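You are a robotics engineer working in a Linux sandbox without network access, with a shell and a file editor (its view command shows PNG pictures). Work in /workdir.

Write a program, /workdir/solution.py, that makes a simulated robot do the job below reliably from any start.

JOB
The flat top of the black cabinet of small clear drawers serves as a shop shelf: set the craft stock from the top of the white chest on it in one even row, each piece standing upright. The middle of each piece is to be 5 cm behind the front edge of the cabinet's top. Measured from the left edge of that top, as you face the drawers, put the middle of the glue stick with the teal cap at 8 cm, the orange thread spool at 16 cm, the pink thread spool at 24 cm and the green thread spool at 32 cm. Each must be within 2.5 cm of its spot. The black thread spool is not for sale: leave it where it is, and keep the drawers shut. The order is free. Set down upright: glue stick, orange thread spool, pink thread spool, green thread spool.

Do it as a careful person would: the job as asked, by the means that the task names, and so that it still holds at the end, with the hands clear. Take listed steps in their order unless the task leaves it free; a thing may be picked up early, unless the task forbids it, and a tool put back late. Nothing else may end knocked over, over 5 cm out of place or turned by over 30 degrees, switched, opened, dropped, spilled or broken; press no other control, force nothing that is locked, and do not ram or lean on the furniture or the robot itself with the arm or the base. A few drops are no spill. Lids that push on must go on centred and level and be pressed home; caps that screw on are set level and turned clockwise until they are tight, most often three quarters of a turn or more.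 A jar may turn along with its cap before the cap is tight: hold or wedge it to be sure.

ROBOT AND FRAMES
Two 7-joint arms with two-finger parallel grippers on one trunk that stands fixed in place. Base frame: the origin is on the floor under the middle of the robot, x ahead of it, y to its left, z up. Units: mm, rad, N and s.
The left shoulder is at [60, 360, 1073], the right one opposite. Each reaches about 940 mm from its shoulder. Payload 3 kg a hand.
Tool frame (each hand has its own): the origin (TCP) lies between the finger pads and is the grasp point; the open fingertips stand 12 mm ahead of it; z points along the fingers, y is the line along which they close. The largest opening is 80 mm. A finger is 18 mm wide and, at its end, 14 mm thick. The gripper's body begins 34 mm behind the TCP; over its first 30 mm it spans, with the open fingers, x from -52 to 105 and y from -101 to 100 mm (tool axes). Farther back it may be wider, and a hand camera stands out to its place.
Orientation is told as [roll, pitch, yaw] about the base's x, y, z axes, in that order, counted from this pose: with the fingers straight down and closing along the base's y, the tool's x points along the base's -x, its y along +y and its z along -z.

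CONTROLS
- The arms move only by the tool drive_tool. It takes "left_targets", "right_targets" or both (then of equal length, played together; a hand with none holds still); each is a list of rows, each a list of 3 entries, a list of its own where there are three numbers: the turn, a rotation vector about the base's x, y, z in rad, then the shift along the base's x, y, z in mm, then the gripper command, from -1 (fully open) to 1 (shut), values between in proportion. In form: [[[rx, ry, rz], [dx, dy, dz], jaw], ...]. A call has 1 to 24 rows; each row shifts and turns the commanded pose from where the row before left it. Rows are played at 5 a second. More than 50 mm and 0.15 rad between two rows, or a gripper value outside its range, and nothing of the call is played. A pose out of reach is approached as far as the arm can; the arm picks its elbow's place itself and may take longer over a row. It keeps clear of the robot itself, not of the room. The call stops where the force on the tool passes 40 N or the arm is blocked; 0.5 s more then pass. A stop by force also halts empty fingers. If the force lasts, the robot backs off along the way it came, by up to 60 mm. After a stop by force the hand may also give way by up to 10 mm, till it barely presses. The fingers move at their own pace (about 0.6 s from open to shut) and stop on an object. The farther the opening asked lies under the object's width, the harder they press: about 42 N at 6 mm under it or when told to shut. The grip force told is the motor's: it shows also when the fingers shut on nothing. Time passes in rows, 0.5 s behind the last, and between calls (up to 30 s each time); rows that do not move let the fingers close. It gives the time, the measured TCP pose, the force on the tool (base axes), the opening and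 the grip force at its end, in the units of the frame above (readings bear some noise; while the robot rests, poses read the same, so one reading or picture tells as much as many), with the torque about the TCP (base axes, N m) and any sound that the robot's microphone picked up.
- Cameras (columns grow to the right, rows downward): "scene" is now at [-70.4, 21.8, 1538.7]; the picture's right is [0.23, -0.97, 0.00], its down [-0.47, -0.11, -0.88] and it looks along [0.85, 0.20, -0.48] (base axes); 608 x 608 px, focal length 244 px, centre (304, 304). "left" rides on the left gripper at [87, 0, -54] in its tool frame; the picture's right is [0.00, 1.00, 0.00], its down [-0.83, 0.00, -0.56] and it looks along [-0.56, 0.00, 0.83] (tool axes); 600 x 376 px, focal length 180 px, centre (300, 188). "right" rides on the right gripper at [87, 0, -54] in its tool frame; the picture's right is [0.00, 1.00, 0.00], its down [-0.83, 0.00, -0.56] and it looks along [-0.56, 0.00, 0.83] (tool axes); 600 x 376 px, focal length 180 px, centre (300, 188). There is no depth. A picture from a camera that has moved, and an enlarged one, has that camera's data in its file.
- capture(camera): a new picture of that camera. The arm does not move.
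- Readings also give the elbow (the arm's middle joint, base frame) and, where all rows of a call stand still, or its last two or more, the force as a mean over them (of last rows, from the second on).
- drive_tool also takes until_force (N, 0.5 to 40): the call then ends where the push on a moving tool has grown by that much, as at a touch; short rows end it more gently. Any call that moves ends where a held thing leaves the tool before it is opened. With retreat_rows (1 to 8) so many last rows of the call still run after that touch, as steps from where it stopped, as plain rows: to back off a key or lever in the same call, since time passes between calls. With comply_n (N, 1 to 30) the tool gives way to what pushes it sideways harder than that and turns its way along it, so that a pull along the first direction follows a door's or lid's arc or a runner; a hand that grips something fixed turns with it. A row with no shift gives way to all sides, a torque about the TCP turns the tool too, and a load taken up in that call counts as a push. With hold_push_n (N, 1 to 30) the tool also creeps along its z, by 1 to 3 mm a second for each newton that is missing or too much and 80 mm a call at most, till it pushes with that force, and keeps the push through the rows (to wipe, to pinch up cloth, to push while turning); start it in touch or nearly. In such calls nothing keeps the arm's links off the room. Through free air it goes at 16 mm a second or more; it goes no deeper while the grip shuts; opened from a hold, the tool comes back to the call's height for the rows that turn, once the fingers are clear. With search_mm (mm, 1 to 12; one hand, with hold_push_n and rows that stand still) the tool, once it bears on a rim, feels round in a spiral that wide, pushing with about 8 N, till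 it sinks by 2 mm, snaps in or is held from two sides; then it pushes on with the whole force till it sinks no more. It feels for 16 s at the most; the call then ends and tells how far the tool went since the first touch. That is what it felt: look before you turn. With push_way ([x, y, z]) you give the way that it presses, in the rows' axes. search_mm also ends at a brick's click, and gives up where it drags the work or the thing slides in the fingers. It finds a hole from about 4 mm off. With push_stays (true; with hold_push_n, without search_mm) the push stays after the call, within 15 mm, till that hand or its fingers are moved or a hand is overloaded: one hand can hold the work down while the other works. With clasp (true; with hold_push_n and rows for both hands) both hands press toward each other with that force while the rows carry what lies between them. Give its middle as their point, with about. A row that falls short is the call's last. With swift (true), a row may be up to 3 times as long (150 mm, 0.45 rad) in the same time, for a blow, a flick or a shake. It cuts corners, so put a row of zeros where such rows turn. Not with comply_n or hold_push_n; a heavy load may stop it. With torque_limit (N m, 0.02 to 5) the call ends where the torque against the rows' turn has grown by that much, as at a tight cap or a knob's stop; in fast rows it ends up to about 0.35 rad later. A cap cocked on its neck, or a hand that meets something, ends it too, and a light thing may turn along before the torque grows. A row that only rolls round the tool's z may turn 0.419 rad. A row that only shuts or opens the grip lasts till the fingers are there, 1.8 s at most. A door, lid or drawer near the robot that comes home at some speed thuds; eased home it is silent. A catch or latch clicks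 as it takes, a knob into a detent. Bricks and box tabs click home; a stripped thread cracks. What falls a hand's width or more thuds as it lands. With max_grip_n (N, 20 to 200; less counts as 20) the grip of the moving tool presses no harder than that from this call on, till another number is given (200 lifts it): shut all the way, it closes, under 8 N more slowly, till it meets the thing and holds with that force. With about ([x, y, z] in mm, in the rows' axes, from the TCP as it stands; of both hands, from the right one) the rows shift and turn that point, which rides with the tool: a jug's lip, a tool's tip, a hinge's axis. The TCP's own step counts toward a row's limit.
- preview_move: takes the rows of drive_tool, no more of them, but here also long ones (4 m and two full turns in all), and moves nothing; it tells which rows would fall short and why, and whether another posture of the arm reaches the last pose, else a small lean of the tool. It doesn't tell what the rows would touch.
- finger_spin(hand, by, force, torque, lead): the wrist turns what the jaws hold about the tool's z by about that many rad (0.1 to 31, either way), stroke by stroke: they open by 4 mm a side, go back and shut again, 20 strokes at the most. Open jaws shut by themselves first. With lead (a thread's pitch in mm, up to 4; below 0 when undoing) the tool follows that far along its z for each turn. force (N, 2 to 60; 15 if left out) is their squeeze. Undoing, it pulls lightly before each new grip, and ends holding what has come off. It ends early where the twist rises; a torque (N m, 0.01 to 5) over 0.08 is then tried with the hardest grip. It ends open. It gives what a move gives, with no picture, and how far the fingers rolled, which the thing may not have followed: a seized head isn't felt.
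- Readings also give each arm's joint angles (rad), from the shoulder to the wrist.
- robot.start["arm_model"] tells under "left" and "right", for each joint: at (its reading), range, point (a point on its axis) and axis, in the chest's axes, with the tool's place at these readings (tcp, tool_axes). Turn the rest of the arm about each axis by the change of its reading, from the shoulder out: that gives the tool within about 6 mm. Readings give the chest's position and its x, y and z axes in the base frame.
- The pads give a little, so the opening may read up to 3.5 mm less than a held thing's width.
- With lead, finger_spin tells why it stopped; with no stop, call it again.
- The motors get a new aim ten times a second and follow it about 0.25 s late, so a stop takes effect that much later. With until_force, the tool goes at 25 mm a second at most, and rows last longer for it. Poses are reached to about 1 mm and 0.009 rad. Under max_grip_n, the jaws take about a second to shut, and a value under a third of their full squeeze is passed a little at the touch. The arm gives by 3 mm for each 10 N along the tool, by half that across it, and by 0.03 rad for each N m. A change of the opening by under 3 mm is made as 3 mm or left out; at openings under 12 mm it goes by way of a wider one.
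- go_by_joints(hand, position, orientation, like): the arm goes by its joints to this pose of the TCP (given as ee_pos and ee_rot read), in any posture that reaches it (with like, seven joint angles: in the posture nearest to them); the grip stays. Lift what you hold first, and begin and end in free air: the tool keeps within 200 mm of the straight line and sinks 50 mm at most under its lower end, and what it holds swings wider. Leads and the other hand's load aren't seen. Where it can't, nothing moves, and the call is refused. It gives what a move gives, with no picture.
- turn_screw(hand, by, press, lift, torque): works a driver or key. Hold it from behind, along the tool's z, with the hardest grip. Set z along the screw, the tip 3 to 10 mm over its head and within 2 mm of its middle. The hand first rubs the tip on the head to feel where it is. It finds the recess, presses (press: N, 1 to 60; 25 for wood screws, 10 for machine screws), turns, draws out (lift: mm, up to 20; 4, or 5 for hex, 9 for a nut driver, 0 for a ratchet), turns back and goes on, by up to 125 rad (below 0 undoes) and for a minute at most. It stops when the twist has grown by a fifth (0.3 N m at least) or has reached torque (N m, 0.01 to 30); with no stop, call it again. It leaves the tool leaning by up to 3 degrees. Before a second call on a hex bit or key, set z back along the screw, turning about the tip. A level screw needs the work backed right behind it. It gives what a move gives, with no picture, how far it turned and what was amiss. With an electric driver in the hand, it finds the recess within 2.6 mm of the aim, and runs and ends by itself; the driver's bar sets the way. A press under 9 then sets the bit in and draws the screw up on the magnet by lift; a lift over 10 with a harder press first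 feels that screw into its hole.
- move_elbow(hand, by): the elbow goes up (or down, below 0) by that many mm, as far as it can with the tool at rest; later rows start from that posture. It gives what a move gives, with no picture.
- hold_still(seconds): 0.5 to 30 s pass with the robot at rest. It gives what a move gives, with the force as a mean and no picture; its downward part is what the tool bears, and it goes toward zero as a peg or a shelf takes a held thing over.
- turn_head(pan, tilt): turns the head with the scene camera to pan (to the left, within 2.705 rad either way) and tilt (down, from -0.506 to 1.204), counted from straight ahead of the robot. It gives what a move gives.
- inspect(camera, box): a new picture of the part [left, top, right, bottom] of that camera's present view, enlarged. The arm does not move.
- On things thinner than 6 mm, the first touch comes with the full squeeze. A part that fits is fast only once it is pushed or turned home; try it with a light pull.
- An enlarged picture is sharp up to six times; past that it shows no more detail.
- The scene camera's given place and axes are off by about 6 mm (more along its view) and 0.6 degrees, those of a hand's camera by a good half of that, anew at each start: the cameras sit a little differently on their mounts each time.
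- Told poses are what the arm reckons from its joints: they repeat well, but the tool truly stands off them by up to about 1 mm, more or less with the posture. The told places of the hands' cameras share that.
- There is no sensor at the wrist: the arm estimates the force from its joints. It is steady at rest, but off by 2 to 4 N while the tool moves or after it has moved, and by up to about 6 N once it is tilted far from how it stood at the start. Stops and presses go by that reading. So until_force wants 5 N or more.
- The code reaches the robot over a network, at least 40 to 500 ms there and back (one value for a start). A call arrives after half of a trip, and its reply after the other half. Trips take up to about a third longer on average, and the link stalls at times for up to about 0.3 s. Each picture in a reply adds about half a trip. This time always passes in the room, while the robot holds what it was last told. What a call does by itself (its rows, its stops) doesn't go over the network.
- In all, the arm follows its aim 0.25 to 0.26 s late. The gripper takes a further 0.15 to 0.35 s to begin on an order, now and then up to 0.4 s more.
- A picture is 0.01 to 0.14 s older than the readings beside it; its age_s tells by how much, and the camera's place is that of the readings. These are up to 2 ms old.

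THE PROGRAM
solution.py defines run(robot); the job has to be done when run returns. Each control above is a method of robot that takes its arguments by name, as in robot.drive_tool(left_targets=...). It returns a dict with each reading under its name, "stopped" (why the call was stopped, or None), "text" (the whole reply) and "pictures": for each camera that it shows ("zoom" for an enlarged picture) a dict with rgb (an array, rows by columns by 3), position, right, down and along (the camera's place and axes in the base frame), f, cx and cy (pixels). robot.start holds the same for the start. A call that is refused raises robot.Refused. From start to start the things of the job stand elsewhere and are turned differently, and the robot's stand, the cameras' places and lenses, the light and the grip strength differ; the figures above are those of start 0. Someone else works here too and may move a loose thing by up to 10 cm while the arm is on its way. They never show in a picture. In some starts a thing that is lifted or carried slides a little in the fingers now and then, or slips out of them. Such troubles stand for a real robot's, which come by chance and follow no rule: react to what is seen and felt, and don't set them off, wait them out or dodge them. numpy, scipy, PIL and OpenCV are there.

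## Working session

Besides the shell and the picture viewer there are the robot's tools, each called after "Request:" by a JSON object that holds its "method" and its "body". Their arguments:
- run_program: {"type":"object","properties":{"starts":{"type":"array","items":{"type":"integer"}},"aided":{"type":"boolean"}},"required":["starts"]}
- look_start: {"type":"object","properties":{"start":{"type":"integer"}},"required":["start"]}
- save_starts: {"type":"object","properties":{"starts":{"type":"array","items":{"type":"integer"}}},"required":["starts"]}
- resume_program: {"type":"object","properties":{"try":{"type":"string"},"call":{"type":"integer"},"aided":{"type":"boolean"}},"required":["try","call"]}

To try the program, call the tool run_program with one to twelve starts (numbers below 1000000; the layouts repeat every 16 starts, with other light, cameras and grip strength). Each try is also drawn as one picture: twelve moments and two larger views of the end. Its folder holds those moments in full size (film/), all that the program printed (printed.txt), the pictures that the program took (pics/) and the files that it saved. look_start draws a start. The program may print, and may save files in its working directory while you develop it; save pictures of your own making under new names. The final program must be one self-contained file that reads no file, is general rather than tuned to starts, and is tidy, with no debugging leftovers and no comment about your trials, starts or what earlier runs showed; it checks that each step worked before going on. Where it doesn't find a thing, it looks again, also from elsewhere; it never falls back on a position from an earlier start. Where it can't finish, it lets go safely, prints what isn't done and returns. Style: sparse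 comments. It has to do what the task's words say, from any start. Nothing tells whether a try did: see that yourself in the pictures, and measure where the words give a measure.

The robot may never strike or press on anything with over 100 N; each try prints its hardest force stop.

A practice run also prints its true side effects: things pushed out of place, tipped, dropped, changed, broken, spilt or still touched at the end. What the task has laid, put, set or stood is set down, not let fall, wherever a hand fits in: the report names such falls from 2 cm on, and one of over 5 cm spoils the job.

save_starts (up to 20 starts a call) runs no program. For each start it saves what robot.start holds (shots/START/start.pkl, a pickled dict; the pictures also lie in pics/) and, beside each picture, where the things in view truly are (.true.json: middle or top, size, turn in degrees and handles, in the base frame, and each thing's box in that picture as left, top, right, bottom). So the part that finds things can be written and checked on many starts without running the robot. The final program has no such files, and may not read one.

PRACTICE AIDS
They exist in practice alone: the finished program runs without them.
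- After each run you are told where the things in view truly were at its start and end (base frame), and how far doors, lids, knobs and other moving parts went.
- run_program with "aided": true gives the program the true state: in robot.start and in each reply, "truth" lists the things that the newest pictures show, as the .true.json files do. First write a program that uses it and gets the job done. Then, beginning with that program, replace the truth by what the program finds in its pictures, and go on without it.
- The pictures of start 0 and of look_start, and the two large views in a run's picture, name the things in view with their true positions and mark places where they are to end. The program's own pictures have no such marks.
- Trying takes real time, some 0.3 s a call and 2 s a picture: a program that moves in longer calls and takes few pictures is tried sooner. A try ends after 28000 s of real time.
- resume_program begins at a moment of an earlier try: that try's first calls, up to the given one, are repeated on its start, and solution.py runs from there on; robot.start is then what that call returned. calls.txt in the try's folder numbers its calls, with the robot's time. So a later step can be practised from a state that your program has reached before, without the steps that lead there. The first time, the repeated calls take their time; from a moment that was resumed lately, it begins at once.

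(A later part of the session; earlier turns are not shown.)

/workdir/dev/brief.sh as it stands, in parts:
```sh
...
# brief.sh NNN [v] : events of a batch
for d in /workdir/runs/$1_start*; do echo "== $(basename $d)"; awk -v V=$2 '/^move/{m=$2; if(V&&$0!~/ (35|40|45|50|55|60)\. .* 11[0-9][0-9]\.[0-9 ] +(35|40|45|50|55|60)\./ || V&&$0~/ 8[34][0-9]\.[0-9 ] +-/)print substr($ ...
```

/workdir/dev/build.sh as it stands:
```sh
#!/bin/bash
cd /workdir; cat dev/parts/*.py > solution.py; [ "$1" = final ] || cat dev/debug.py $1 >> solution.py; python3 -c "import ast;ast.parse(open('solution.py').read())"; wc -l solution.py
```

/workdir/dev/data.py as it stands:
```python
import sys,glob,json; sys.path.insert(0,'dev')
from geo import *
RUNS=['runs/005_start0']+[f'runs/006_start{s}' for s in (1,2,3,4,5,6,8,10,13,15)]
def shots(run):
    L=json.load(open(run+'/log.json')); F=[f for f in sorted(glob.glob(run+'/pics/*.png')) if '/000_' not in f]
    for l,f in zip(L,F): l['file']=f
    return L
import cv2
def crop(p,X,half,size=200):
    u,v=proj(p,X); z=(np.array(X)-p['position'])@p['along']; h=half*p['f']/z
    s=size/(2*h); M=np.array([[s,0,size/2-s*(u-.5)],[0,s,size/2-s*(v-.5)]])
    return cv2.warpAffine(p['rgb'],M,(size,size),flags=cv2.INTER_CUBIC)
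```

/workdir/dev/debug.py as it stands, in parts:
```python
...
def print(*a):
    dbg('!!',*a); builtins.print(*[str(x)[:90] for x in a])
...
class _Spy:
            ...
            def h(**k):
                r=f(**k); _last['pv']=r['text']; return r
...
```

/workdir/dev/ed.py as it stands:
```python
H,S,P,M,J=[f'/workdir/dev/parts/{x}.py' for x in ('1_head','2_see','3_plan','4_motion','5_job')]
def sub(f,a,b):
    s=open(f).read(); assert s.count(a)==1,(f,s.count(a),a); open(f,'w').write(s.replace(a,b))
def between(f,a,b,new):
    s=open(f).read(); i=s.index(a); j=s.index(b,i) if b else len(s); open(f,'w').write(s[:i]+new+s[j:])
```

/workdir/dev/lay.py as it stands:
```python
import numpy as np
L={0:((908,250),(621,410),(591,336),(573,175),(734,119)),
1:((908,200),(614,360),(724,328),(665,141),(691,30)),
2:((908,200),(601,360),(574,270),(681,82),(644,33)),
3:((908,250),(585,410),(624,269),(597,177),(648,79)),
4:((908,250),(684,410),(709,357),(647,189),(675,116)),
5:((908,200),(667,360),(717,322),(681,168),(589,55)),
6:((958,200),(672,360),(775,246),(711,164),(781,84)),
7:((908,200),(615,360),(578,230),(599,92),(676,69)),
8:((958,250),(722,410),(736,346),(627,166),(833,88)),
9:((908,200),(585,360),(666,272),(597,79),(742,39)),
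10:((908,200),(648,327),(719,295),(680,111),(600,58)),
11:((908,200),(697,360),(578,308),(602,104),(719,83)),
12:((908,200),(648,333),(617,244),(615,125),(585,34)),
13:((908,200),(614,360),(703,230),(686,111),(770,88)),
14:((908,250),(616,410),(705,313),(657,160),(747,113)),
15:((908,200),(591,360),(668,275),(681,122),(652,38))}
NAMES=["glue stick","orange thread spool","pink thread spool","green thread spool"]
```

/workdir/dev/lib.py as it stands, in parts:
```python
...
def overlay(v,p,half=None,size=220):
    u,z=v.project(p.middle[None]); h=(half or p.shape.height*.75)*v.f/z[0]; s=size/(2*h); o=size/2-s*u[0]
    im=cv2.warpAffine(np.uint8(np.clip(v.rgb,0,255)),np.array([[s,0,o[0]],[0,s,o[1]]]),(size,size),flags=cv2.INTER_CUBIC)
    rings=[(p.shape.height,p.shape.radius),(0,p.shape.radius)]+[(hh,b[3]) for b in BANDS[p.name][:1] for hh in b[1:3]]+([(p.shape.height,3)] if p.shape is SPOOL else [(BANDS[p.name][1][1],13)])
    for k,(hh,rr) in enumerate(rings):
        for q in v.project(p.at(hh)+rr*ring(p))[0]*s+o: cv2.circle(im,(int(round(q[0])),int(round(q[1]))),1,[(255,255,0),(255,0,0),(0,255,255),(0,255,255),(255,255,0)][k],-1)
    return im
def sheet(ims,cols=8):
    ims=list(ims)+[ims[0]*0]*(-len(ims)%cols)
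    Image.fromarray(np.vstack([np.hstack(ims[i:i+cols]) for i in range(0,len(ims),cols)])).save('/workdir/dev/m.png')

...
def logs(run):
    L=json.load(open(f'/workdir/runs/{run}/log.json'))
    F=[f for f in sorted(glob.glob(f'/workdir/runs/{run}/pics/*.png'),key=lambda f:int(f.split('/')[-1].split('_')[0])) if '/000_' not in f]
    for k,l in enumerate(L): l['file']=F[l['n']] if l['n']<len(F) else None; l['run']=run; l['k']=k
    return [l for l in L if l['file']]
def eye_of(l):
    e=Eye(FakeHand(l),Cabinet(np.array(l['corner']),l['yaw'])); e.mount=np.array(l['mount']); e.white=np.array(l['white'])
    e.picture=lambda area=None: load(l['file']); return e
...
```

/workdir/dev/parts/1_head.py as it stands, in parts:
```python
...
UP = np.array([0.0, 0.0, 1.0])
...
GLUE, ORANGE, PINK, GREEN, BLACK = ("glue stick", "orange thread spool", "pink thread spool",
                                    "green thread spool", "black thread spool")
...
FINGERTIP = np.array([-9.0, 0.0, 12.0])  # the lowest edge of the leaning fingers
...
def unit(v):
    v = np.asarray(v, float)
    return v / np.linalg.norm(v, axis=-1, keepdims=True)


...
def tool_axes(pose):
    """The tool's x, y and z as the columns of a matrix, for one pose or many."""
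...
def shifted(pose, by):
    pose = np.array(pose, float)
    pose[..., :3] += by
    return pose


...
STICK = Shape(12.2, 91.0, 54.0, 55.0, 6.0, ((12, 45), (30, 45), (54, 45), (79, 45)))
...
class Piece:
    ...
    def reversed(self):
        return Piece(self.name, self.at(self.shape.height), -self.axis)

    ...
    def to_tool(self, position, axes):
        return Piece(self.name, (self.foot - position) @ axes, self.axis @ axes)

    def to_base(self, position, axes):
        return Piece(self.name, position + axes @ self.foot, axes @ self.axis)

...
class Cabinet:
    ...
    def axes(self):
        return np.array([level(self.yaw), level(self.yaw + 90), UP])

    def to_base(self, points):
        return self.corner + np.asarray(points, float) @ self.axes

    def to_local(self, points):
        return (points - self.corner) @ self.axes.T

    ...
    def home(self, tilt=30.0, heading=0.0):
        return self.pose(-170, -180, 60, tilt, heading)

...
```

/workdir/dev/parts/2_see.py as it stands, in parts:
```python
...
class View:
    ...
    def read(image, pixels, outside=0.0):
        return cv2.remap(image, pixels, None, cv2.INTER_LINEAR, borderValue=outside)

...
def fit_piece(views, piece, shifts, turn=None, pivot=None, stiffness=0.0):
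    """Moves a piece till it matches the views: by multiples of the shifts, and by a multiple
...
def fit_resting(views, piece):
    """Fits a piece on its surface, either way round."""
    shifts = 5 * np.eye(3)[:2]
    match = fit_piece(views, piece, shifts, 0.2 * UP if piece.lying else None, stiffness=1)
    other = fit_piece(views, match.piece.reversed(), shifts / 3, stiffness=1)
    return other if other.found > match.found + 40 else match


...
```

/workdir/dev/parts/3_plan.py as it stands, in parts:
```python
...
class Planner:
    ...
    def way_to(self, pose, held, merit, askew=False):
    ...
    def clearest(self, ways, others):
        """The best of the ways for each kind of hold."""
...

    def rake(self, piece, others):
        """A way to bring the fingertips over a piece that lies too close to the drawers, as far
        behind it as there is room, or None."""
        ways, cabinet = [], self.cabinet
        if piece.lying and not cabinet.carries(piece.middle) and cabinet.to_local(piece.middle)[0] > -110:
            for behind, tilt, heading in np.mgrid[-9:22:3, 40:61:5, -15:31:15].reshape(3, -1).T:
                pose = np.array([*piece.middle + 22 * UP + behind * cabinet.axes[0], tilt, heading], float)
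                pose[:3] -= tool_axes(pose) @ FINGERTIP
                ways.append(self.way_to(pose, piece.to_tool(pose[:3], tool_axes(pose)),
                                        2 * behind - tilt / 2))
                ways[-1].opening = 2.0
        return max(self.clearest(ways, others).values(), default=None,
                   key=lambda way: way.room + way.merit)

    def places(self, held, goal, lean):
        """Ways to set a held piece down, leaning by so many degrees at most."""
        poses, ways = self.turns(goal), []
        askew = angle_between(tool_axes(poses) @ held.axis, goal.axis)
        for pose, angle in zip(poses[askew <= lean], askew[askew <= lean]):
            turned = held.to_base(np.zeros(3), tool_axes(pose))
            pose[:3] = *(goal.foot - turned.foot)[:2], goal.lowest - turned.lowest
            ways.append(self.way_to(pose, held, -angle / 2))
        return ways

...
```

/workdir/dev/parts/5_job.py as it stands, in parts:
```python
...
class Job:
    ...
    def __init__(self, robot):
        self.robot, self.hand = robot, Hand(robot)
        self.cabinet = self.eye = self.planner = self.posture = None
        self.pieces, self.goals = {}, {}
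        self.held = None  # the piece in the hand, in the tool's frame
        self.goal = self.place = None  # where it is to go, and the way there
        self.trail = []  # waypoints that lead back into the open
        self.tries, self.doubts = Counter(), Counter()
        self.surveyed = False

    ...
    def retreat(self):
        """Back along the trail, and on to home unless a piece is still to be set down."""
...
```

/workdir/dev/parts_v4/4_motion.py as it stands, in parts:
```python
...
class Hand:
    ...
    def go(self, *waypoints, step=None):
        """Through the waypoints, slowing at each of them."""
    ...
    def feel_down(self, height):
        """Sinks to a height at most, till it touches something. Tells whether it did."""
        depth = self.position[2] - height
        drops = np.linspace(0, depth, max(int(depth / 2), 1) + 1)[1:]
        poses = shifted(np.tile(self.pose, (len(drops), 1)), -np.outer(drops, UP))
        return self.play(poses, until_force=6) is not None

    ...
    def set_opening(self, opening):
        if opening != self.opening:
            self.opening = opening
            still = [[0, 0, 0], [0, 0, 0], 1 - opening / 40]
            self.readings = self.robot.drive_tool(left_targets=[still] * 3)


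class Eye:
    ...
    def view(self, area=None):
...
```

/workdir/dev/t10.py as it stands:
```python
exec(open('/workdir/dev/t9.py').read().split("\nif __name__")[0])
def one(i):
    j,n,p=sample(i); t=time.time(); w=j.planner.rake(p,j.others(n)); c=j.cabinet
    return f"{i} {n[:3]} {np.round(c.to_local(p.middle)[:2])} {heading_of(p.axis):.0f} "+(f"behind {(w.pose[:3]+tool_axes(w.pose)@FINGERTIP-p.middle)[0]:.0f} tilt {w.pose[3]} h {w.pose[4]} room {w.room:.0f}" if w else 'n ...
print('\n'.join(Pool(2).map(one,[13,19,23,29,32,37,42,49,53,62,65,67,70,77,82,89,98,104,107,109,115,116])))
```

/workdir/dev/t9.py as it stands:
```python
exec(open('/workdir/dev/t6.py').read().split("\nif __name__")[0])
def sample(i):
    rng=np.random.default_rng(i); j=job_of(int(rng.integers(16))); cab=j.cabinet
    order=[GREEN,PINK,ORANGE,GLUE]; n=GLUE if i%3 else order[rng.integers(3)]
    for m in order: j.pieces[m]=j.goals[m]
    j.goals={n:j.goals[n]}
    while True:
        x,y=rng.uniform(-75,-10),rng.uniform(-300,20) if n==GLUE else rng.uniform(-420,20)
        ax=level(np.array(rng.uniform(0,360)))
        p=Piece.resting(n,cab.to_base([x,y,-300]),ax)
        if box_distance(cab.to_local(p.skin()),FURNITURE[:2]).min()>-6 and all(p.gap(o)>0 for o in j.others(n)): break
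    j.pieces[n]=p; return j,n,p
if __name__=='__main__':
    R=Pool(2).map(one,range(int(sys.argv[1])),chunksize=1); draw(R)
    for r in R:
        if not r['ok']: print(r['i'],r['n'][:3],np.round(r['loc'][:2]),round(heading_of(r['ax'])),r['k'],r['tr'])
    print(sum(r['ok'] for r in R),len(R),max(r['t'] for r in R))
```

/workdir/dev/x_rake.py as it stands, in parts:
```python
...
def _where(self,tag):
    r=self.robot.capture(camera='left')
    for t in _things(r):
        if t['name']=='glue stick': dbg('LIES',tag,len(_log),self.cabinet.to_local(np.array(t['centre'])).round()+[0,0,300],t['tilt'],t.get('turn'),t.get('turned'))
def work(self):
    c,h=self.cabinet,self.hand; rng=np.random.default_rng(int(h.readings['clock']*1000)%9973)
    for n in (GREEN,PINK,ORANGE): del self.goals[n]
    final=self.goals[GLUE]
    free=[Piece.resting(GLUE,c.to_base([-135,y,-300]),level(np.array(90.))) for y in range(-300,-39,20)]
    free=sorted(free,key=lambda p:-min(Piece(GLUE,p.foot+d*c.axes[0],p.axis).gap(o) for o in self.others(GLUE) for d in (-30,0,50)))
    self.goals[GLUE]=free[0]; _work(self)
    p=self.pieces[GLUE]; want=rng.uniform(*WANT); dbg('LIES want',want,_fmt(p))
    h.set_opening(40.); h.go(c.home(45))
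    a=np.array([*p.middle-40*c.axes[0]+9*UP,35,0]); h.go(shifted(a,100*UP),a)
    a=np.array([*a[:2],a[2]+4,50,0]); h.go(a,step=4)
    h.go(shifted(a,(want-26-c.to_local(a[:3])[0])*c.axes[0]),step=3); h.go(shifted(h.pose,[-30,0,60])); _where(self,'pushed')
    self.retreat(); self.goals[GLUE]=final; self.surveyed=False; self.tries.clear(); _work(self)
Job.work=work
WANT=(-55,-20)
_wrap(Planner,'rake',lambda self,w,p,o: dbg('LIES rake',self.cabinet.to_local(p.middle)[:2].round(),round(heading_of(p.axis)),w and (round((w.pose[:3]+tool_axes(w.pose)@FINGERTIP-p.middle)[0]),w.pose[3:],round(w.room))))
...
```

```bash
cd /workdir; for s in 54 2; do grep -v "route" runs/035_start$s/dbg.txt | sed 's/ thread spool//; s/  */ /g; s/intool.*//; s/|.*| glu/ glu/; s/| bla.*//' | cut -c1-170; echo; done
```

```text
cabinet [ 879.5 401.4 1120.3] 0.4 mount [ 84.2 -0.2 -51.9]
cabinet [ 875.9 399.2 1121.4] -0.1 mount [ 84.2 -0.2 -51.9]
survey gre [780.4 82.4 842.9] [ 0. 0. 100.]  glu [671.3 357.9 866.9] [ 0. 0. 100.] 
move glue stick room 14 10 [668.7 356.4 875.9 80. 30. ] [740.8 367.9 841.3 -5. 90. ] t32
 look#4 t46 [668. 357. 995. 80. 30.] w52.1 glu [671.8 358.7 866.9] [ 0. 0. 100.] true [672.0, 360.0, 861.0] tilt 0 
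 look#5 t48 [669. 357. 936. 80. 30.] w52.1 glu [671.7 359.4 866.9] [ -0. -0. -100.] true [672.0, 360.0, 861.0] tilt 0 
!! the glue stick has shifted
move glue stick room 10 9 [669.2 358. 867.7 75. 30. ] [676.5 359.5 840.5 -10. 0. ] t53
 look#6 t60 [669. 358. 986. 75. 30.] w52.1 glu [671.5 358.8 866.9] [ -0. -0. -100.] true [672.0, 360.0, 861.0] tilt 0 
 look#7 t62 [669. 357. 928. 75. 30.] w52.1 glu [671.3 359.4 866.9] [ -0. -0. -100.] true [672.0, 360.0, 861.0] tilt 0 
 look#8 t64 [668. 358. 868. 75. 30.] w52.1 glu [670. 358.9 866.9] [ -0. -0. -100.] true [672.0, 360.0, 861.0] tilt 0 
 look#9 t81 [677. 360. 960. -10. -0.] w23.9 glu [676.2 360.3 957.4] [-100. 0. -8.] held ang 0 true [671.0, 360.0, 955.0] tilt 86 
 look#10 t84 [677. 360. 866. -10. 0.] w23.9 glu [676.5 359.8 862.5] [-100. -1. -9.] held ang 0 true [671.0, 360.0, 861.0] tilt 85 
 stroke stopped in row 14 (left hand): the force on the tool changed by as much as was asked; the commanded pose now lies on the row's line, as far along as the tool got 
 touch [ 0.9 -0.1 -0.4] [-0.3, 1.8, 4.3] stop -0.28888032857094004 [-0.3, 1.8, 2.4]
 look#11 t89 [677. 359. 840. -10. 0.] w23.9 glu [676.9 359.4 837.1] [-100. -1. -9.] held ang 0 true [671.0, 359.0, 835.0] tilt 86 
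 look#12 t95 [676. 360. 900. -10. -0.] w51.9 glu [673.3 358.6 833.6] [100. 3. -0.] true [669.0, 359.0, 833.0] tilt 90 
!! the glue stick has shifted
move glue stick room 5 6 [680.1 358.8 839.1 35. 1.8] [740.8 366.2 839.1 35. 90. ] t102
 look#13 t106 [680. 359. 959. 35. 2.] w51.9 glu [673. 357.7 833.6] [100. 2. 0.] true [669.0, 359.0, 833.0] tilt 90 
 look#14 t108 [680. 358. 900. 35. 2.] w51.9 glu [672.8 358.4 833.6] [100. 2. 0.] true [669.0, 359.0, 833.0] tilt 90 
 look#15 t111 [680. 359. 838. 35. 2.] w51.9 glu [673. 359.7 833.6] [100. -0. 0.] true [669.0, 359.0, 833.0] tilt 90 
 look#16 t120 [740. 366. 864. 35. 90.] w23.9 glu [740.5 359. 858.9] [ -0. 100. 0.] held ang 0 true [740.0, 355.0, 857.0] tilt 86 
 look#17 t121 [741. 366. 864. 35. 90.] w23.9 glu [741.3 359.4 859. ] [ -0. 100. 0.] held ang 0 true [741.0, 356.0, 856.0] tilt 86 
 stroke stopped in row 13 (left hand): the force on the tool changed by as much as was asked; the commanded pose now lies on the row's line, as far along as the tool got 
 touch [1. 0. 1.] [-0.4, 2.4, 4.8] stop 3.3272484093363346 [2.1, 2.3, 0.7]
 look#18 t126 [742. 366. 840. 34. 90.] w23.9 glu [741.8 359.4 834.7] [ 0. 100. -1.] held ang 0 true [742.0, 355.0, 833.0] tilt 89 
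 look#19 t132 [740. 366. 896. 35. 90.] w51.9 glu [742.2 360. 833.6] [ -0. 100. 0.] true [741.0, 355.0, 833.0] tilt 90 
move none t142
survey gre [780.2 82.7 842.9] [ 0. 0. 100.]  glu [740.3 357.8 833.6] [ 0. 100. 0.] 
move none t156
LIES want -42.38460094609148 glu [740.3 357.8 833.6] [ 0. 100. 0.]
LIES pushed 23 [-53. -43. 12.] 90 None None
survey gre [780.3 82.5 842.9] [ 0. 0. 100.]  glu [821.1 357.9 833.6] [ 1. 100. 0.] 
move none t204
LIES rake [-55. -41.] 89 (21, array([50., 0.]), 4)
 RESET [ 1.1 -0.3 -0.7 2.1 -0.5 0.9 -2.6] [ 0.3 -0.2 -0. 2.1 -0.2 0.8 -2.8] [ 615.8 219.8 1241.6 30. 0. ]
 look#26 t225 [838. 358. 990. 50. -0.] w1.7 glu [821.1 357.9 833.6] [ 1. 100. 0.] true [823.0, 356.0, 833.0] tilt 90 
!! the glue stick is not where it was
survey gre [780.2 82.7 842.9] [ 0. 0. 100.]  glu [821.2 358. 833.6] [ 1. 100. 0.] 
move none t244
LIES rake [-55. -41.] 89 (21, array([50., 0.]), 4)
 look#30 t258 [839. 357. 991. 50. -0.] w1.7 glu [821.2 358. 833.6] [ 1. 100. 0.] true [823.0, 356.0, 833.0] tilt 90 
!! the glue stick is not where it was
survey gre [780.3 82.2 842.9] [ 0. 0. 100.]  glu [821.4 358.4 833.6] [ 1. 100. 0.] 
move none t277
LIES rake [-54. -41.] 89 (21, array([55., 15.]), 7)
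 look#34 t293 [838. 357. 990. 55. 15.] w1.7 glu [821.4 358.4 833.6] [ 1. 100. 0.] true [823.0, 356.0, 833.0] tilt 90 
 look#35 t294 [839. 358. 930. 55. 15.] w1.7 glu [822.2 358.3 833.6] [ 0. 100. 0.] true [823.0, 356.0, 833.0] tilt 90 
 look#36 t297 [839. 356. 870. 55. 15.] w1.7 glu [822. 359.5 833.6] [ 3. 100. 0.] true [823.0, 356.0, 833.0] tilt 90 
 stroke stopped in row 15 (left hand): the force on the tool changed by as much as was asked; the commanded pose now lies on the row's line, as far along as the tool got 
 stroke None [778.8 356.5 846.4 54.8 15. ] [2.8, 3.1, 5.0] [([757.0, 356.0, 833.0], 90)]
survey gre [780.4 82.6 842.9] [ 0. 0. 100.]  glu [755.5 357.8 833.6] [ -0. 100. 0.] 
move glue stick room 7 18 [755.5 367.3 839.4 -20. 90.2] [ 920.4 316.9 1176.4 70. 22.5] t325
 look#40 t340 [756. 367. 960. -20. 90.] w52.1 glu [756.7 359.1 833.6] [ -1. 100. 0.] true [757.0, 356.0, 833.0] tilt 90 
 look#41 t341 [757. 369. 900. -20. 90.] w52.1 glu [757.3 359.7 833.6] [ -2. 100. 0.] true [757.0, 356.0, 833.0] tilt 90 
 look#42 t344 [758. 369. 840. -20. 90.] w52.1 glu [757.3 359.7 833.6] [ -2. 100. 0.] true [757.0, 356.0, 833.0] tilt 90 
 look#43 t359 [ 776. 316. 1192. 70. 22.] w23.8 glu [ 780.9 318.3 1182.9] [ -0. 1. 100.] held ang 0 true [782.0, 319.0, 1179.0] tilt 0 
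 look#44 t362 [ 921. 318. 1192. 70. 23.] w23.8 glu [ 926.2 320.3 1183. ] [ -0. -0. 100.] held ang 0 true [927.0, 321.0, 1179.0] tilt 0 
 stroke stopped in row 12 (left hand): the force on the tool changed by as much as was asked; the commanded pose now lies on the row's line, as far along as the tool got 
 touch [ 0.5 0.7 -1. ] [2.9, 0.6, 4.0] stop -0.9413561448693599 [2.3, 0.3, 0.8]
 look#45 t367 [ 921. 318. 1175. 70. 23.] w23.8 glu [ 926.4 319.8 1165.9] [ -1. -0. 100.] held ang 0 true [927.0, 320.0, 1162.0] tilt 1 
 look#46 t373 [ 869. 295. 1195. 70. 22.] w51.9 glu [ 926.3 318.2 1166.9] [ 0. 0. 100.] true [927.0, 320.0, 1161.0] tilt 0 
move none t381
survey gre [780.3 82.3 842.9] [ 0. 0. 100.]  glu [ 925.1 316.4 1166.9] [ 0. 0. 100.] 
move none t394

cabinet [ 831.1 399.8 1118.5] -0.4 mount [ 86.4 2.6 -58. ]
cabinet [ 828.9 398.5 1119.7] -0.4 mount [ 86.4 2.6 -58. ]
survey gre [642.7 30.8 841.2] [ 0. 0. 100.]  glu [602.6 358.5 865.2] [ 0. 0. 100.] 
move glue stick room 9 8 [600.2 357.1 874.9 65. 30. ] [693.7 368.7 839.3 -20. 90. ] t33
 look#4 t47 [600. 356. 994. 65. 30.] w52.1 glu [601.2 358.9 865.2] [ 0. 0. 100.] true [601.0, 360.0, 861.0] tilt 0 
 look#5 t49 [599. 358. 936. 65. 30.] w52.1 glu [601.3 359.1 865.2] [ 0. 0. 100.] true [601.0, 360.0, 861.0] tilt 0 
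 look#6 t52 [600. 358. 874. 65. 30.] w52.1 glu [601.3 359.7 865.2] [ -0. -0. -100.] true [601.0, 360.0, 861.0] tilt 0 
!! the glue stick has shifted
move glue stick room 12 18 [599.6 358. 866.9 55. 45. ] [666.5 358.3 866.9 55. 30. ] t59
 look#7 t67 [599. 357. 987. 55. 45.] w52.1 glu [600.9 359.3 865.2] [ -0. -0. -100.] true [601.0, 360.0, 861.0] tilt 0 
 look#8 t69 [600. 357. 927. 55. 45.] w52.1 glu [601.6 359.6 865.2] [ -0. -0. -100.] true [601.0, 360.0, 861.0] tilt 0 
 look#9 t72 [600. 359. 867. 55. 45.] w52.1 glu [601.4 359.6 865.2] [ -0. -0. -100.] true [601.0, 360.0, 861.0] tilt 0 
 look#10 t77 [666. 358. 892. 55. 30.] w24.0 glu [667.9 359.4 890.6] [ -0. 0. -100.] held ang 0 true [667.0, 359.0, 886.0] tilt 1 
 look#11 t78 [667. 358. 892. 55. 30.] w24.0 glu [668.8 358.9 889.8] [ 0. 0. -100.] held ang 0 true [668.0, 359.0, 886.0] tilt 1 
 stroke stopped in row 14 (left hand): the force on the tool changed by as much as was asked; the commanded pose now lies on the row's line, as far along as the tool got 
 touch [ 0.6 -0.5 0.3] [2.9, 3.6, 3.6] stop 0.32567193294664776 [3.8, 3.1, -0.4]
 look#12 t83 [667. 358. 867. 55. 30.] w24.0 glu [669.2 359. 865.5] [ 0. 0. -100.] held ang 0 true [669.0, 359.0, 862.0] tilt 0 
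 look#13 t90 [666. 359. 925. 55. 30.] w52.1 glu [668.8 358.3 865.2] [ -0. -0. -100.] true [669.0, 359.0, 861.0] tilt 0 
move glue stick room 12 6 [668.1 355.7 866.4 65. 75. ] [628.7 179.8 838.6 -20. 0. ] t95
 look#14 t102 [668. 356. 986. 65. 75.] w52.1 glu [668.7 359.2 865.2] [ -0. -0. -100.] true [669.0, 359.0, 861.0] tilt 0 
 look#15 t104 [669. 356. 926. 65. 75.] w52.1 glu [669. 358.7 865.2] [ -0. -0. -100.] true [669.0, 359.0, 861.0] tilt 0 
 look#16 t107 [668. 356. 867. 65. 75.] w52.1 glu [669. 358.7 865.2] [ -0. -0. -100.] true [669.0, 359.0, 861.0] tilt 0 
 look#17 t118 [628. 180. 891. -20. 0.] w24.0 glu [627.5 179.9 887.9] [-100. -0. -9.] held ang 0 true [624.0, 180.0, 888.0] tilt 85 
 look#18 t119 [628. 180. 864. -20. 0.] w24.0 glu [627.5 180.1 861.4] [-100. -0. -9.] held ang 0 true [624.0, 180.0, 861.0] tilt 85 
 stroke stopped in row 2 (left hand): the force on the tool changed by as much as was asked; the commanded pose now lies on the row's line, as far along as the tool got [
 touch [-0.2 0.6 -3.2] [0.1, 0.0, 3.6] stop -3.1918382320957335 [0.6, 0.3, -0.9]
 look#19 t125 [628. 180. 835. -20. 0.] w24.0 glu [627.5 180.4 832.6] [-100. -0. -9.] held ang 0 true [624.0, 181.0, 833.0] tilt 90 
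 look#20 t132 [627. 179. 897. -20. 0.] w51.8 glu [626.7 181.3 831.9] [100. 1. -0.] true [624.0, 182.0, 833.0] tilt 90 
!! the glue stick has shifted
move glue stick room 6 6 [634. 181.4 837.6 25. 0.6] [693.7 366.6 837.6 25. 90. ] t140
 look#21 t144 [635. 181. 957. 25. 1.] w51.8 glu [627.2 181.2 831.9] [100. -1. 0.] true [624.0, 182.0, 833.0] tilt 90 
 look#22 t146 [635. 181. 898. 25. 1.] w51.8 glu [626.8 181.5 831.9] [100. 0. 0.] true [624.0, 182.0, 833.0] tilt 90 
 look#23 t149 [634. 182. 838. 25. 0.] w51.8 glu [624.9 182.2 831.9] [100. -1. 0.] true [624.0, 182.0, 833.0] tilt 90 
 look#24 t159 [694. 368. 863. 25. 90.] w24.0 glu [693.6 360.4 856.9] [ 0. 100. -1.] held ang 0 true [694.0, 357.0, 858.0] tilt 90 
 look#25 t160 [694. 366. 863. 25. 90.] w24.0 glu [693.9 359.2 856.9] [ 0. 100. 0.] held ang 0 true [694.0, 356.0, 857.0] tilt 89 
 stroke stopped in row 14 (left hand): the force on the tool changed by as much as was asked; the commanded pose now lies on the row's line, as far along as the tool got 
 touch [ 0.9 -0.3 0.2] [0.2, 0.8, 2.9] stop 0.22747788088963716 [0.2, 0.5, -1.5]
 look#26 t165 [695. 366. 838. 25. 90.] w24.0 glu [694.6 359.1 832.1] [ -1. 100. 0.] held ang 0 true [695.0, 356.0, 832.0] tilt 90 
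 look#27 t172 [693. 367. 896. 25. 90.] w52.1 glu [695. 359. 831.9] [ 1. 100. 0.] true [695.0, 356.0, 833.0] tilt 90 
move none t180
survey gre [642.6 30.2 841.2] [ 0. 0. 100.]  glu [695.9 358. 831.9] [ -0. 100. 0.] 
move none t194
LIES want -27.42856269930776 glu [695.9 358. 831.9] [ -0. 100. 0.]
 STOP out of reach [659.7 357.5 848.6 44.1 -0.3] 40.0 [ 0. 0.6 -0. 2.4 -0. -0.6 -3.1]
!! Stopped: the hand stopped on its way: out of reach
```

```bash
cd /workdir/dev && cat > t11.py <<'E'
exec(open('/workdir/dev/lib.py').read())
ims=[]
for run,ks in (('035_start54',(4,5,8)),('035_start2',(5,6,9))):
    L=logs(run)
    for k in ks:
        l=L[k]; v=eye_of(l).view(); t=[t for t in l['truth'] if t['name']=='glue stick'][0]
        p=Piece(GLUE,np.array([*t['centre'][:2],l['corner'][2]-300]))
        a=fit_piece([v],p,5*np.eye(3)[:2],stiffness=1); b=fit_piece([v],a.piece.reversed(),5/3*np.eye(3)[:2],stiffness=1)
        print(run,k,round(a.found),round(a.possible),'|',round(b.found),round(b.possible),unit(v.origin-p.middle)[2].round(2))
        ims.append(overlay(v,a.piece))
sheet(ims,6)
E
python3 t11.py
```

```text
035_start54 4 865 1022 | 858 989 0.98
035_start54 5 853 1201 | 908 1136 0.97
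035_start54 8 1325 1684 | 1356 1558 0.94
035_start2 5 1001 1059 | 1005 1050 0.99
035_start2 6 1345 1454 | 1392 1430 0.99
035_start2 9 1586 1587 | 1586 1587 1.0
```

View /workdir/dev/m.png

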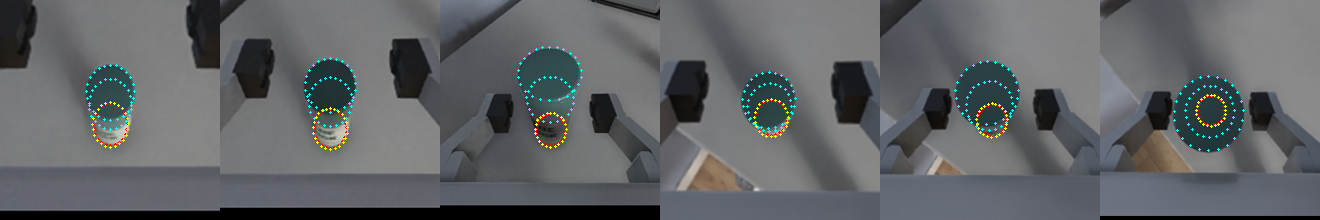

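```bash
cd /workdir/dev && python3 - <<'E'
from ed import *
sub(S,"""    return other if other.found > match.found + 40 else match
""","""    margin = 150 if piece.shape is STICK else 40  # the stick's two ends look alike
    return other if other.found > match.found + margin else match
""")
between(P,"    def rake(self, piece, others):","    def places(",'''    def rake(self, piece, others):
        """A way to bring the fingertips over a piece that lies close to the drawers, as far
        behind it as there is room, or None."""
        ways, cabinet = [], self.cabinet
        if not piece.lying or not -110 < cabinet.to_local(piece.middle)[0] < 0:
            return None
        for behind, tilt, heading in np.mgrid[-9:22:3.0, 45:61:5, -15:31:15].reshape(3, -1).T:
            pose = np.array([*piece.middle + 22 * UP + behind * cabinet.axes[0], tilt, heading])
            pose[:3] -= tool_axes(pose) @ FINGERTIP
            ways.append(self.way_to(pose, piece.to_tool(pose[:3], tool_axes(pose)), behind))
        ways = self.clearest(ways, others).values()
        return max(ways, default=None, key=lambda way: way.room + way.merit)

''')
sub(J,"""            self.trail = []
            hand.feel_down(way.pose[2] - 30)
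""","""            hand.set_opening(2)
            self.trail = []
            hand.feel_down(way.pose[2] - 30)
""")
E
export OMP_NUM_THREADS=1; python3 t10.py | cut -c1-70
python3 - <<'E'
s=open('/workdir/dev/x_rake.py').read()
a=s.index("    h.set_opening(40.)"); b=s.index("    self.retreat(); self.goals")
s=s[:a]+'''    h.set_opening(30.); h.go(c.home(45))
    a=np.array([*p.middle-40*c.axes[0]+9*UP,30,0]); h.go(shifted(a,100*UP),a)
    x=lambda x,t: np.array([c.to_base([x,0,0])[0],a[1],a[2],t,0])
    h.go(x(-110,35),x(want-32,52),step=4); h.go(shifted(h.pose,[-30,0,60])); _where(self,'pushed')
'''+s[b:]
s=s.replace("WANT=(-55,-20)","WANT=(-35,-18)").replace("LIES want","want")
open('/workdir/dev/x_rake.py','w').write(s)
E
cd ..; dev/build.sh dev/x_rake.py
```

```text
13 glu [-19. -40.] 94 none 0.1s
19 glu [-55. -70.] -79 behind 21 tilt 60.0 h 15.0 room 4 0.4s
23 glu [-33. -27.] 73 behind -3 tilt 60.0 h 15.0 room 6 0.2s
29 glu [ -42. -134.] 95 behind 18 tilt 55.0 h 0.0 room 5 0.2s
32 glu [ -38. -179.] 116 behind 12 tilt 55.0 h 0.0 room 6 0.2s
37 glu [ -32. -278.] -107 behind 9 tilt 60.0 h 0.0 room 6 0.2s
42 ora [-46. -42.] -109 behind 12 tilt 60.0 h 15.0 room 5 0.2s
49 glu [ -32. -296.] -81 behind 9 tilt 60.0 h 0.0 room 6 0.2s
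53 glu [-68. -87.] -65 behind 21 tilt 60.0 h 15.0 room 18 0.3s
62 glu [-26. -50.] 104 behind -9 tilt 60.0 h 15.0 room 6 0.2s
65 glu [ -41. -180.] 82 behind 18 tilt 60.0 h 0.0 room 6 0.3s
67 glu [ -67. -136.] 107 behind 21 tilt 60.0 h 15.0 room 16 0.4s
70 glu [ -27. -153.] 75 behind 3 tilt 60.0 h 0.0 room 7 0.2s
77 glu [ -39. -222.] 120 behind 18 tilt 60.0 h 0.0 room 4 0.3s
82 glu [-48.   1.] 81 behind 3 tilt 45.0 h 0.0 room 5 0.3s
89 glu [-40. -12.] -80 behind 0 tilt 60.0 h 15.0 room 10 0.2s
98 glu [ -69. -188.] 101 behind 21 tilt 60.0 h 15.0 room 18 0.4s
104 glu [-51. -59.] -95 behind 15 tilt 60.0 h 15.0 room 6 0.2s
107 glu [ -44. -139.] -95 behind 21 tilt 60.0 h 0.0 room 6 0.3s
109 glu [-62. -57.] -73 behind 21 tilt 60.0 h 15.0 room 7 0.4s
115 glu [ -36. -126.] -64 behind 12 tilt 55.0 h 0.0 room 5 0.2s
116 glu [ -42. -109.] 108 behind 18 tilt 55.0 h 0.0 room 5 0.2s
1539 solution.py
```

Request:
{"method": "run_program", "body": {"starts": [54,6,7], "aided": true}}

```text
start 54: the program ran to its end; ended at 162 s after 83 calls; force stops 0; side effects: glue tipped; picture: runs/036_start54/film.png
truly, at the start (base frame, mm): glue stick middle [672.0, 360.0, 861.0], turned -90.0 degrees; button cabinet top top [958.0, 200.0, 1120.0], turned -90.0 degrees; thread spool middle [775.0, 246.0, 841.0], turned -152.0 degrees; thread spool middle [711.0, 164.0, 841.0], turned 103.0 degrees; thread spool middle [781.0, 84.0, 841.0], turned 128.0 degrees
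truly, at the end (base frame, mm): glue stick middle [845.0, 453.0, 833.0], turned -109.0 degrees; button cabinet top top [958.0, 200.0, 1120.0], turned -90.0 degrees; thread spool middle [776.0, 243.0, 841.0], turned -153.0 degrees; thread spool middle [711.0, 164.0, 841.0], turned 103.0 degrees; thread spool middle [781.0, 84.0, 841.0], turned 128.0 degrees; top second button cabinet drawer middle [953.0, 249.0, 1068.0], slid to 0.0 (shut 0.0, open 125.0); top third button cabinet drawer middle [953.0, 152.0, 1068.0], slid to 0.0 (shut 0.0, open 125.0); top left button cabinet drawer middle [953.0, 346.0, 1068.0], slid to 0.0 (shut 0.0, open 125.0); second second button cabinet drawer middle [953.0, 249.0, 995.0], slid to 0.0 (shut 0.0, open 125.0); second third button cabinet drawer middle [953.0, 152.0, 995.0], slid to 0.0 (shut 0.0, open 125.0); top right button cabinet drawer middle [953.0, 55.0, 1068.0], slid to 0.0 (shut 0.0, open 125.0); second left button cabinet drawer middle [953.0, 346.0, 995.0], slid to 0.0 (shut 0.0, open 125.0); second right button cabinet drawer middle [953.0, 55.0, 995.0], slid to 0.0 (shut 0.0, open 125.0); third second button cabinet drawer middle [953.0, 249.0, 922.0], slid to 0.0 (shut 0.0, open 125.0); third third button cabinet drawer middle [953.0, 152.0, 922.0], slid to 0.0 (shut 0.0, open 125.0); third left button cabinet drawer middle [953.0, 346.0, 922.0], slid to 0.0 (shut 0.0, open 125.0)
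truly, parts that move: pattern book front half turns from 0 (shut) to 180 (open) degrees: -0 at the start, -0 to -0 on the way, -0 at the end; top third button cabinet drawer slides from 0 (shut) to 125 (open) mm: 0 at the start, 0 to 0 on the way, 0 at the end; top second button cabinet drawer slides from 0 (shut) to 125 (open) mm: 0 at the start, 0 to 0 on the way, 0 at the end; top left button cabinet drawer slides from 0 (shut) to 125 (open) mm: 0 at the start, 0 to 0 on the way, 0 at the end; top right button cabinet drawer slides from 0 (shut) to 125 (open) mm: 0 at the start, 0 to 0 on the way, 0 at the end; second second button cabinet drawer slides from 0 (shut) to 125 (open) mm: 0 at the start, 0 to 0 on the way, 0 at the end; second third button cabinet drawer slides from 0 (shut) to 125 (open) mm: 0 at the start, 0 to 0 on the way, 0 at the end; second left button cabinet drawer slides from 0 (shut) to 125 (open) mm: 0 at the start, 0 to 0 on the way, 0 at the end
the glue stick slid in the fingers
Not done: the glue stick is not standing in its place.

start 6: the program ran to its end; ended at 143 s after 80 calls; force stops 0; side effects: glue tipped; picture: runs/036_start6/film.png
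truly, at the start (base frame, mm): glue stick middle [672.0, 360.0, 861.0], turned -90.0 degrees; button cabinet top top [958.0, 200.0, 1120.0], turned -90.0 degrees; thread spool middle [775.0, 246.0, 841.0], turned -152.0 degrees; thread spool middle [711.0, 164.0, 841.0], turned 103.0 degrees; thread spool middle [781.0, 84.0, 841.0], turned 128.0 degrees
truly, at the end (base frame, mm): glue stick middle [854.0, 362.0, 833.0], turned 18.0 degrees; button cabinet top top [958.0, 200.0, 1120.0], turned -90.0 degrees; thread spool middle [776.0, 245.0, 841.0], turned -153.0 degrees; thread spool middle [711.0, 164.0, 841.0], turned 103.0 degrees; thread spool middle [781.0, 84.0, 841.0], turned 128.0 degrees; top second button cabinet drawer middle [953.0, 248.0, 1068.0], slid to 0.0 (shut 0.0, open 125.0); top third button cabinet drawer middle [953.0, 151.0, 1068.0], slid to 0.0 (shut 0.0, open 125.0); top left button cabinet drawer middle [953.0, 345.0, 1068.0], slid to 0.0 (shut 0.0, open 125.0); second second button cabinet drawer middle [953.0, 248.0, 995.0], slid to 0.0 (shut 0.0, open 125.0); second third button cabinet drawer middle [953.0, 151.0, 995.0], slid to 0.0 (shut 0.0, open 125.0); top right button cabinet drawer middle [953.0, 54.0, 1068.0], slid to 0.0 (shut 0.0, open 125.0); second left button cabinet drawer middle [953.0, 345.0, 995.0], slid to 0.0 (shut 0.0, open 125.0); second right button cabinet drawer middle [953.0, 54.0, 995.0], slid to 0.0 (shut 0.0, open 125.0); third second button cabinet drawer middle [953.0, 248.0, 922.0], slid to 0.0 (shut 0.0, open 125.0); third third button cabinet drawer middle [953.0, 151.0, 922.0], slid to 0.0 (shut 0.0, open 125.0); third left button cabinet drawer middle [953.0, 345.0, 922.0], slid to 0.0 (shut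 0.0, open 125.0)
truly, parts that move: pattern book front half turns from 0 (shut) to 180 (open) degrees: -0 at the start, -0 to -0 on the way, -0 at the end; top third button cabinet drawer slides from 0 (shut) to 125 (open) mm: 0 at the start, 0 to 0 on the way, 0 at the end; top second button cabinet drawer slides from 0 (shut) to 125 (open) mm: 0 at the start, 0 to 0 on the way, 0 at the end; top left button cabinet drawer slides from 0 (shut) to 125 (open) mm: 0 at the start, 0 to 0 on the way, 0 at the end; top right button cabinet drawer slides from 0 (shut) to 125 (open) mm: 0 at the start, 0 to 0 on the way, 0 at the end; second second button cabinet drawer slides from 0 (shut) to 125 (open) mm: 0 at the start, 0 to 0 on the way, 0 at the end; second third button cabinet drawer slides from 0 (shut) to 125 (open) mm: 0 at the start, 0 to 0 on the way, 0 at the end; second left button cabinet drawer slides from 0 (shut) to 125 (open) mm: 0 at the start, 0 to 0 on the way, 0 at the end
Not done: the glue stick is not standing in its place.

start 7: the program ran to its end; ended at 237 s after 129 calls; force stops 0; side effects: glue tipped; picture: runs/036_start7/film.png
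truly, at the start (base frame, mm): glue stick middle [615.0, 360.0, 861.0], turned -90.0 degrees; button cabinet top top [908.0, 200.0, 1120.0], turned -90.0 degrees; thread spool middle [578.0, 230.0, 841.0], turned -45.0 degrees; thread spool middle [599.0, 92.0, 841.0], turned -31.0 degrees; thread spool middle [676.0, 69.0, 841.0], turned 172.0 degrees; glue stick cap middle [615.0, 360.0, 900.0], turned -90.0 degrees
truly, at the end (base frame, mm): glue stick middle [812.0, 367.0, 833.0], turned -172.0 degrees; button cabinet top top [908.0, 200.0, 1120.0], turned -90.0 degrees; thread spool middle [578.0, 230.0, 841.0], turned -45.0 degrees; thread spool middle [599.0, 92.0, 841.0], turned -31.0 degrees; thread spool middle [676.0, 69.0, 841.0], turned 172.0 degrees; top second button cabinet drawer middle [903.0, 249.0, 1068.0], slid to 0.0 (shut 0.0, open 125.0); top third button cabinet drawer middle [903.0, 152.0, 1068.0], slid to 0.0 (shut 0.0, open 125.0); top left button cabinet drawer middle [903.0, 346.0, 1068.0], slid to 0.0 (shut 0.0, open 125.0); second second button cabinet drawer middle [903.0, 249.0, 995.0], slid to 0.0 (shut 0.0, open 125.0); second third button cabinet drawer middle [903.0, 152.0, 995.0], slid to 0.0 (shut 0.0, open 125.0); top right button cabinet drawer middle [903.0, 55.0, 1068.0], slid to 0.0 (shut 0.0, open 125.0); second left button cabinet drawer middle [903.0, 346.0, 995.0], slid to 0.0 (shut 0.0, open 125.0); second right button cabinet drawer middle [903.0, 55.0, 995.0], slid to 0.0 (shut 0.0, open 125.0); third second button cabinet drawer middle [903.0, 249.0, 922.0], slid to 0.0 (shut 0.0, open 125.0); third third button cabinet drawer middle [903.0, 152.0, 922.0], slid to 0.0 (shut 0.0, open 125.0); third left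 button cabinet drawer middle [903.0, 346.0, 922.0], slid to -0.0 (shut 0.0, open 125.0)
truly, parts that move: pattern book front half turns from 0 (shut) to 180 (open) degrees: -0 at the start, -0 to -0 on the way, -0 at the end; top third button cabinet drawer slides from 0 (shut) to 125 (open) mm: 0 at the start, 0 to 0 on the way, 0 at the end; top second button cabinet drawer slides from 0 (shut) to 125 (open) mm: 0 at the start, 0 to 0 on the way, 0 at the end; top right button cabinet drawer slides from 0 (shut) to 125 (open) mm: 0 at the start, 0 to 0 on the way, 0 at the end; top left button cabinet drawer slides from 0 (shut) to 125 (open) mm: 0 at the start, 0 to 0 on the way, 0 at the end; second second button cabinet drawer slides from 0 (shut) to 125 (open) mm: 0 at the start, 0 to 0 on the way, 0 at the end; second third button cabinet drawer slides from 0 (shut) to 125 (open) mm: 0 at the start, 0 to 0 on the way, 0 at the end; second left button cabinet drawer slides from 0 (shut) to 125 (open) mm: 0 at the start, 0 to 0 on the way, 0 at the end
Not done: the glue stick is not standing in its place.
```

```bash
cd /workdir; for d in runs/036_start*; do echo $d; grep  "^want\|LIES\|!!\|stroke None\|^move\|STOP" $d/dbg.txt | sed 's/ thread spool//; s/  */ /g; s/intool.*//' | cut -c1-130; echo; done
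```

```text
runs/036_start54
move glue stick room 14 10 [669.9 356.4 876.1 80. 30. ] [740.7 366.3 841.4 -5. 90. ] t32
!! the glue stick slid in the fingers
move none t95
move none t108
want -28.87252045953015 glu [740.4 359. 833.8] [ -1. 100. 0.]
LIES pushed 15 [-30. 55. 11.] 90 None None
move none t152
LIES rake [-35. 53.] 161 None
!! Not done: the glue stick is not standing in its place.

runs/036_start6
move glue stick room 14 10 [670.4 357.6 874.5 80. 30. ] [743.5 367.6 839.8 -5. 90. ] t30
move none t80
move none t92
want -21.634102497519414 glu [744.8 358.6 832.2] [ -0. 100. 0.]
LIES pushed 14 [-25. -37. 13.] 90 None None
move none t135
LIES rake [-24. -33.] 108 None
!! Not done: the glue stick is not standing in its place.

runs/036_start7
move glue stick room 14 9 [611.6 358. 876.7 70. 45. ] [690.3 367.6 841.4 -15. 90. ] t30
move none t78
move none t90
want -32.83052981984418 glu [689. 356.2 833.8] [ 1. 100. 0.]
LIES pushed 14 [-29. -36. 11.] 90 None None
move none t131
LIES rake [-33. -31.] 119 (-9, array([60., 15.]), 12)
 stroke None [778. 365.6 841.6 59.3 15. ] [-1.9, -0.5, 6.1] [([804.0, 366.0, 833.0], 90)]
 stroke None [718. 364.8 841.5 59.4 15.1] [1.6, 0.4, 5.3] [([804.0, 366.0, 833.0], 90)]
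move none t182
LIES rake [-25. -29.] 108 (-9, array([60., 15.]), 4)
 stroke None [785.9 367.1 842. 59.7 15. ] [-2.0, 1.4, 7.4] [([811.0, 366.0, 833.0], 90)]
 stroke None [725.8 367.3 841.9 59.6 15. ] [1.4, 0.2, 5.6] [([812.0, 367.0, 833.0], 90)]
move none t230
LIES rake [-16. -28.] 97 None
!! Not done: the glue stick is not standing in its place.
```

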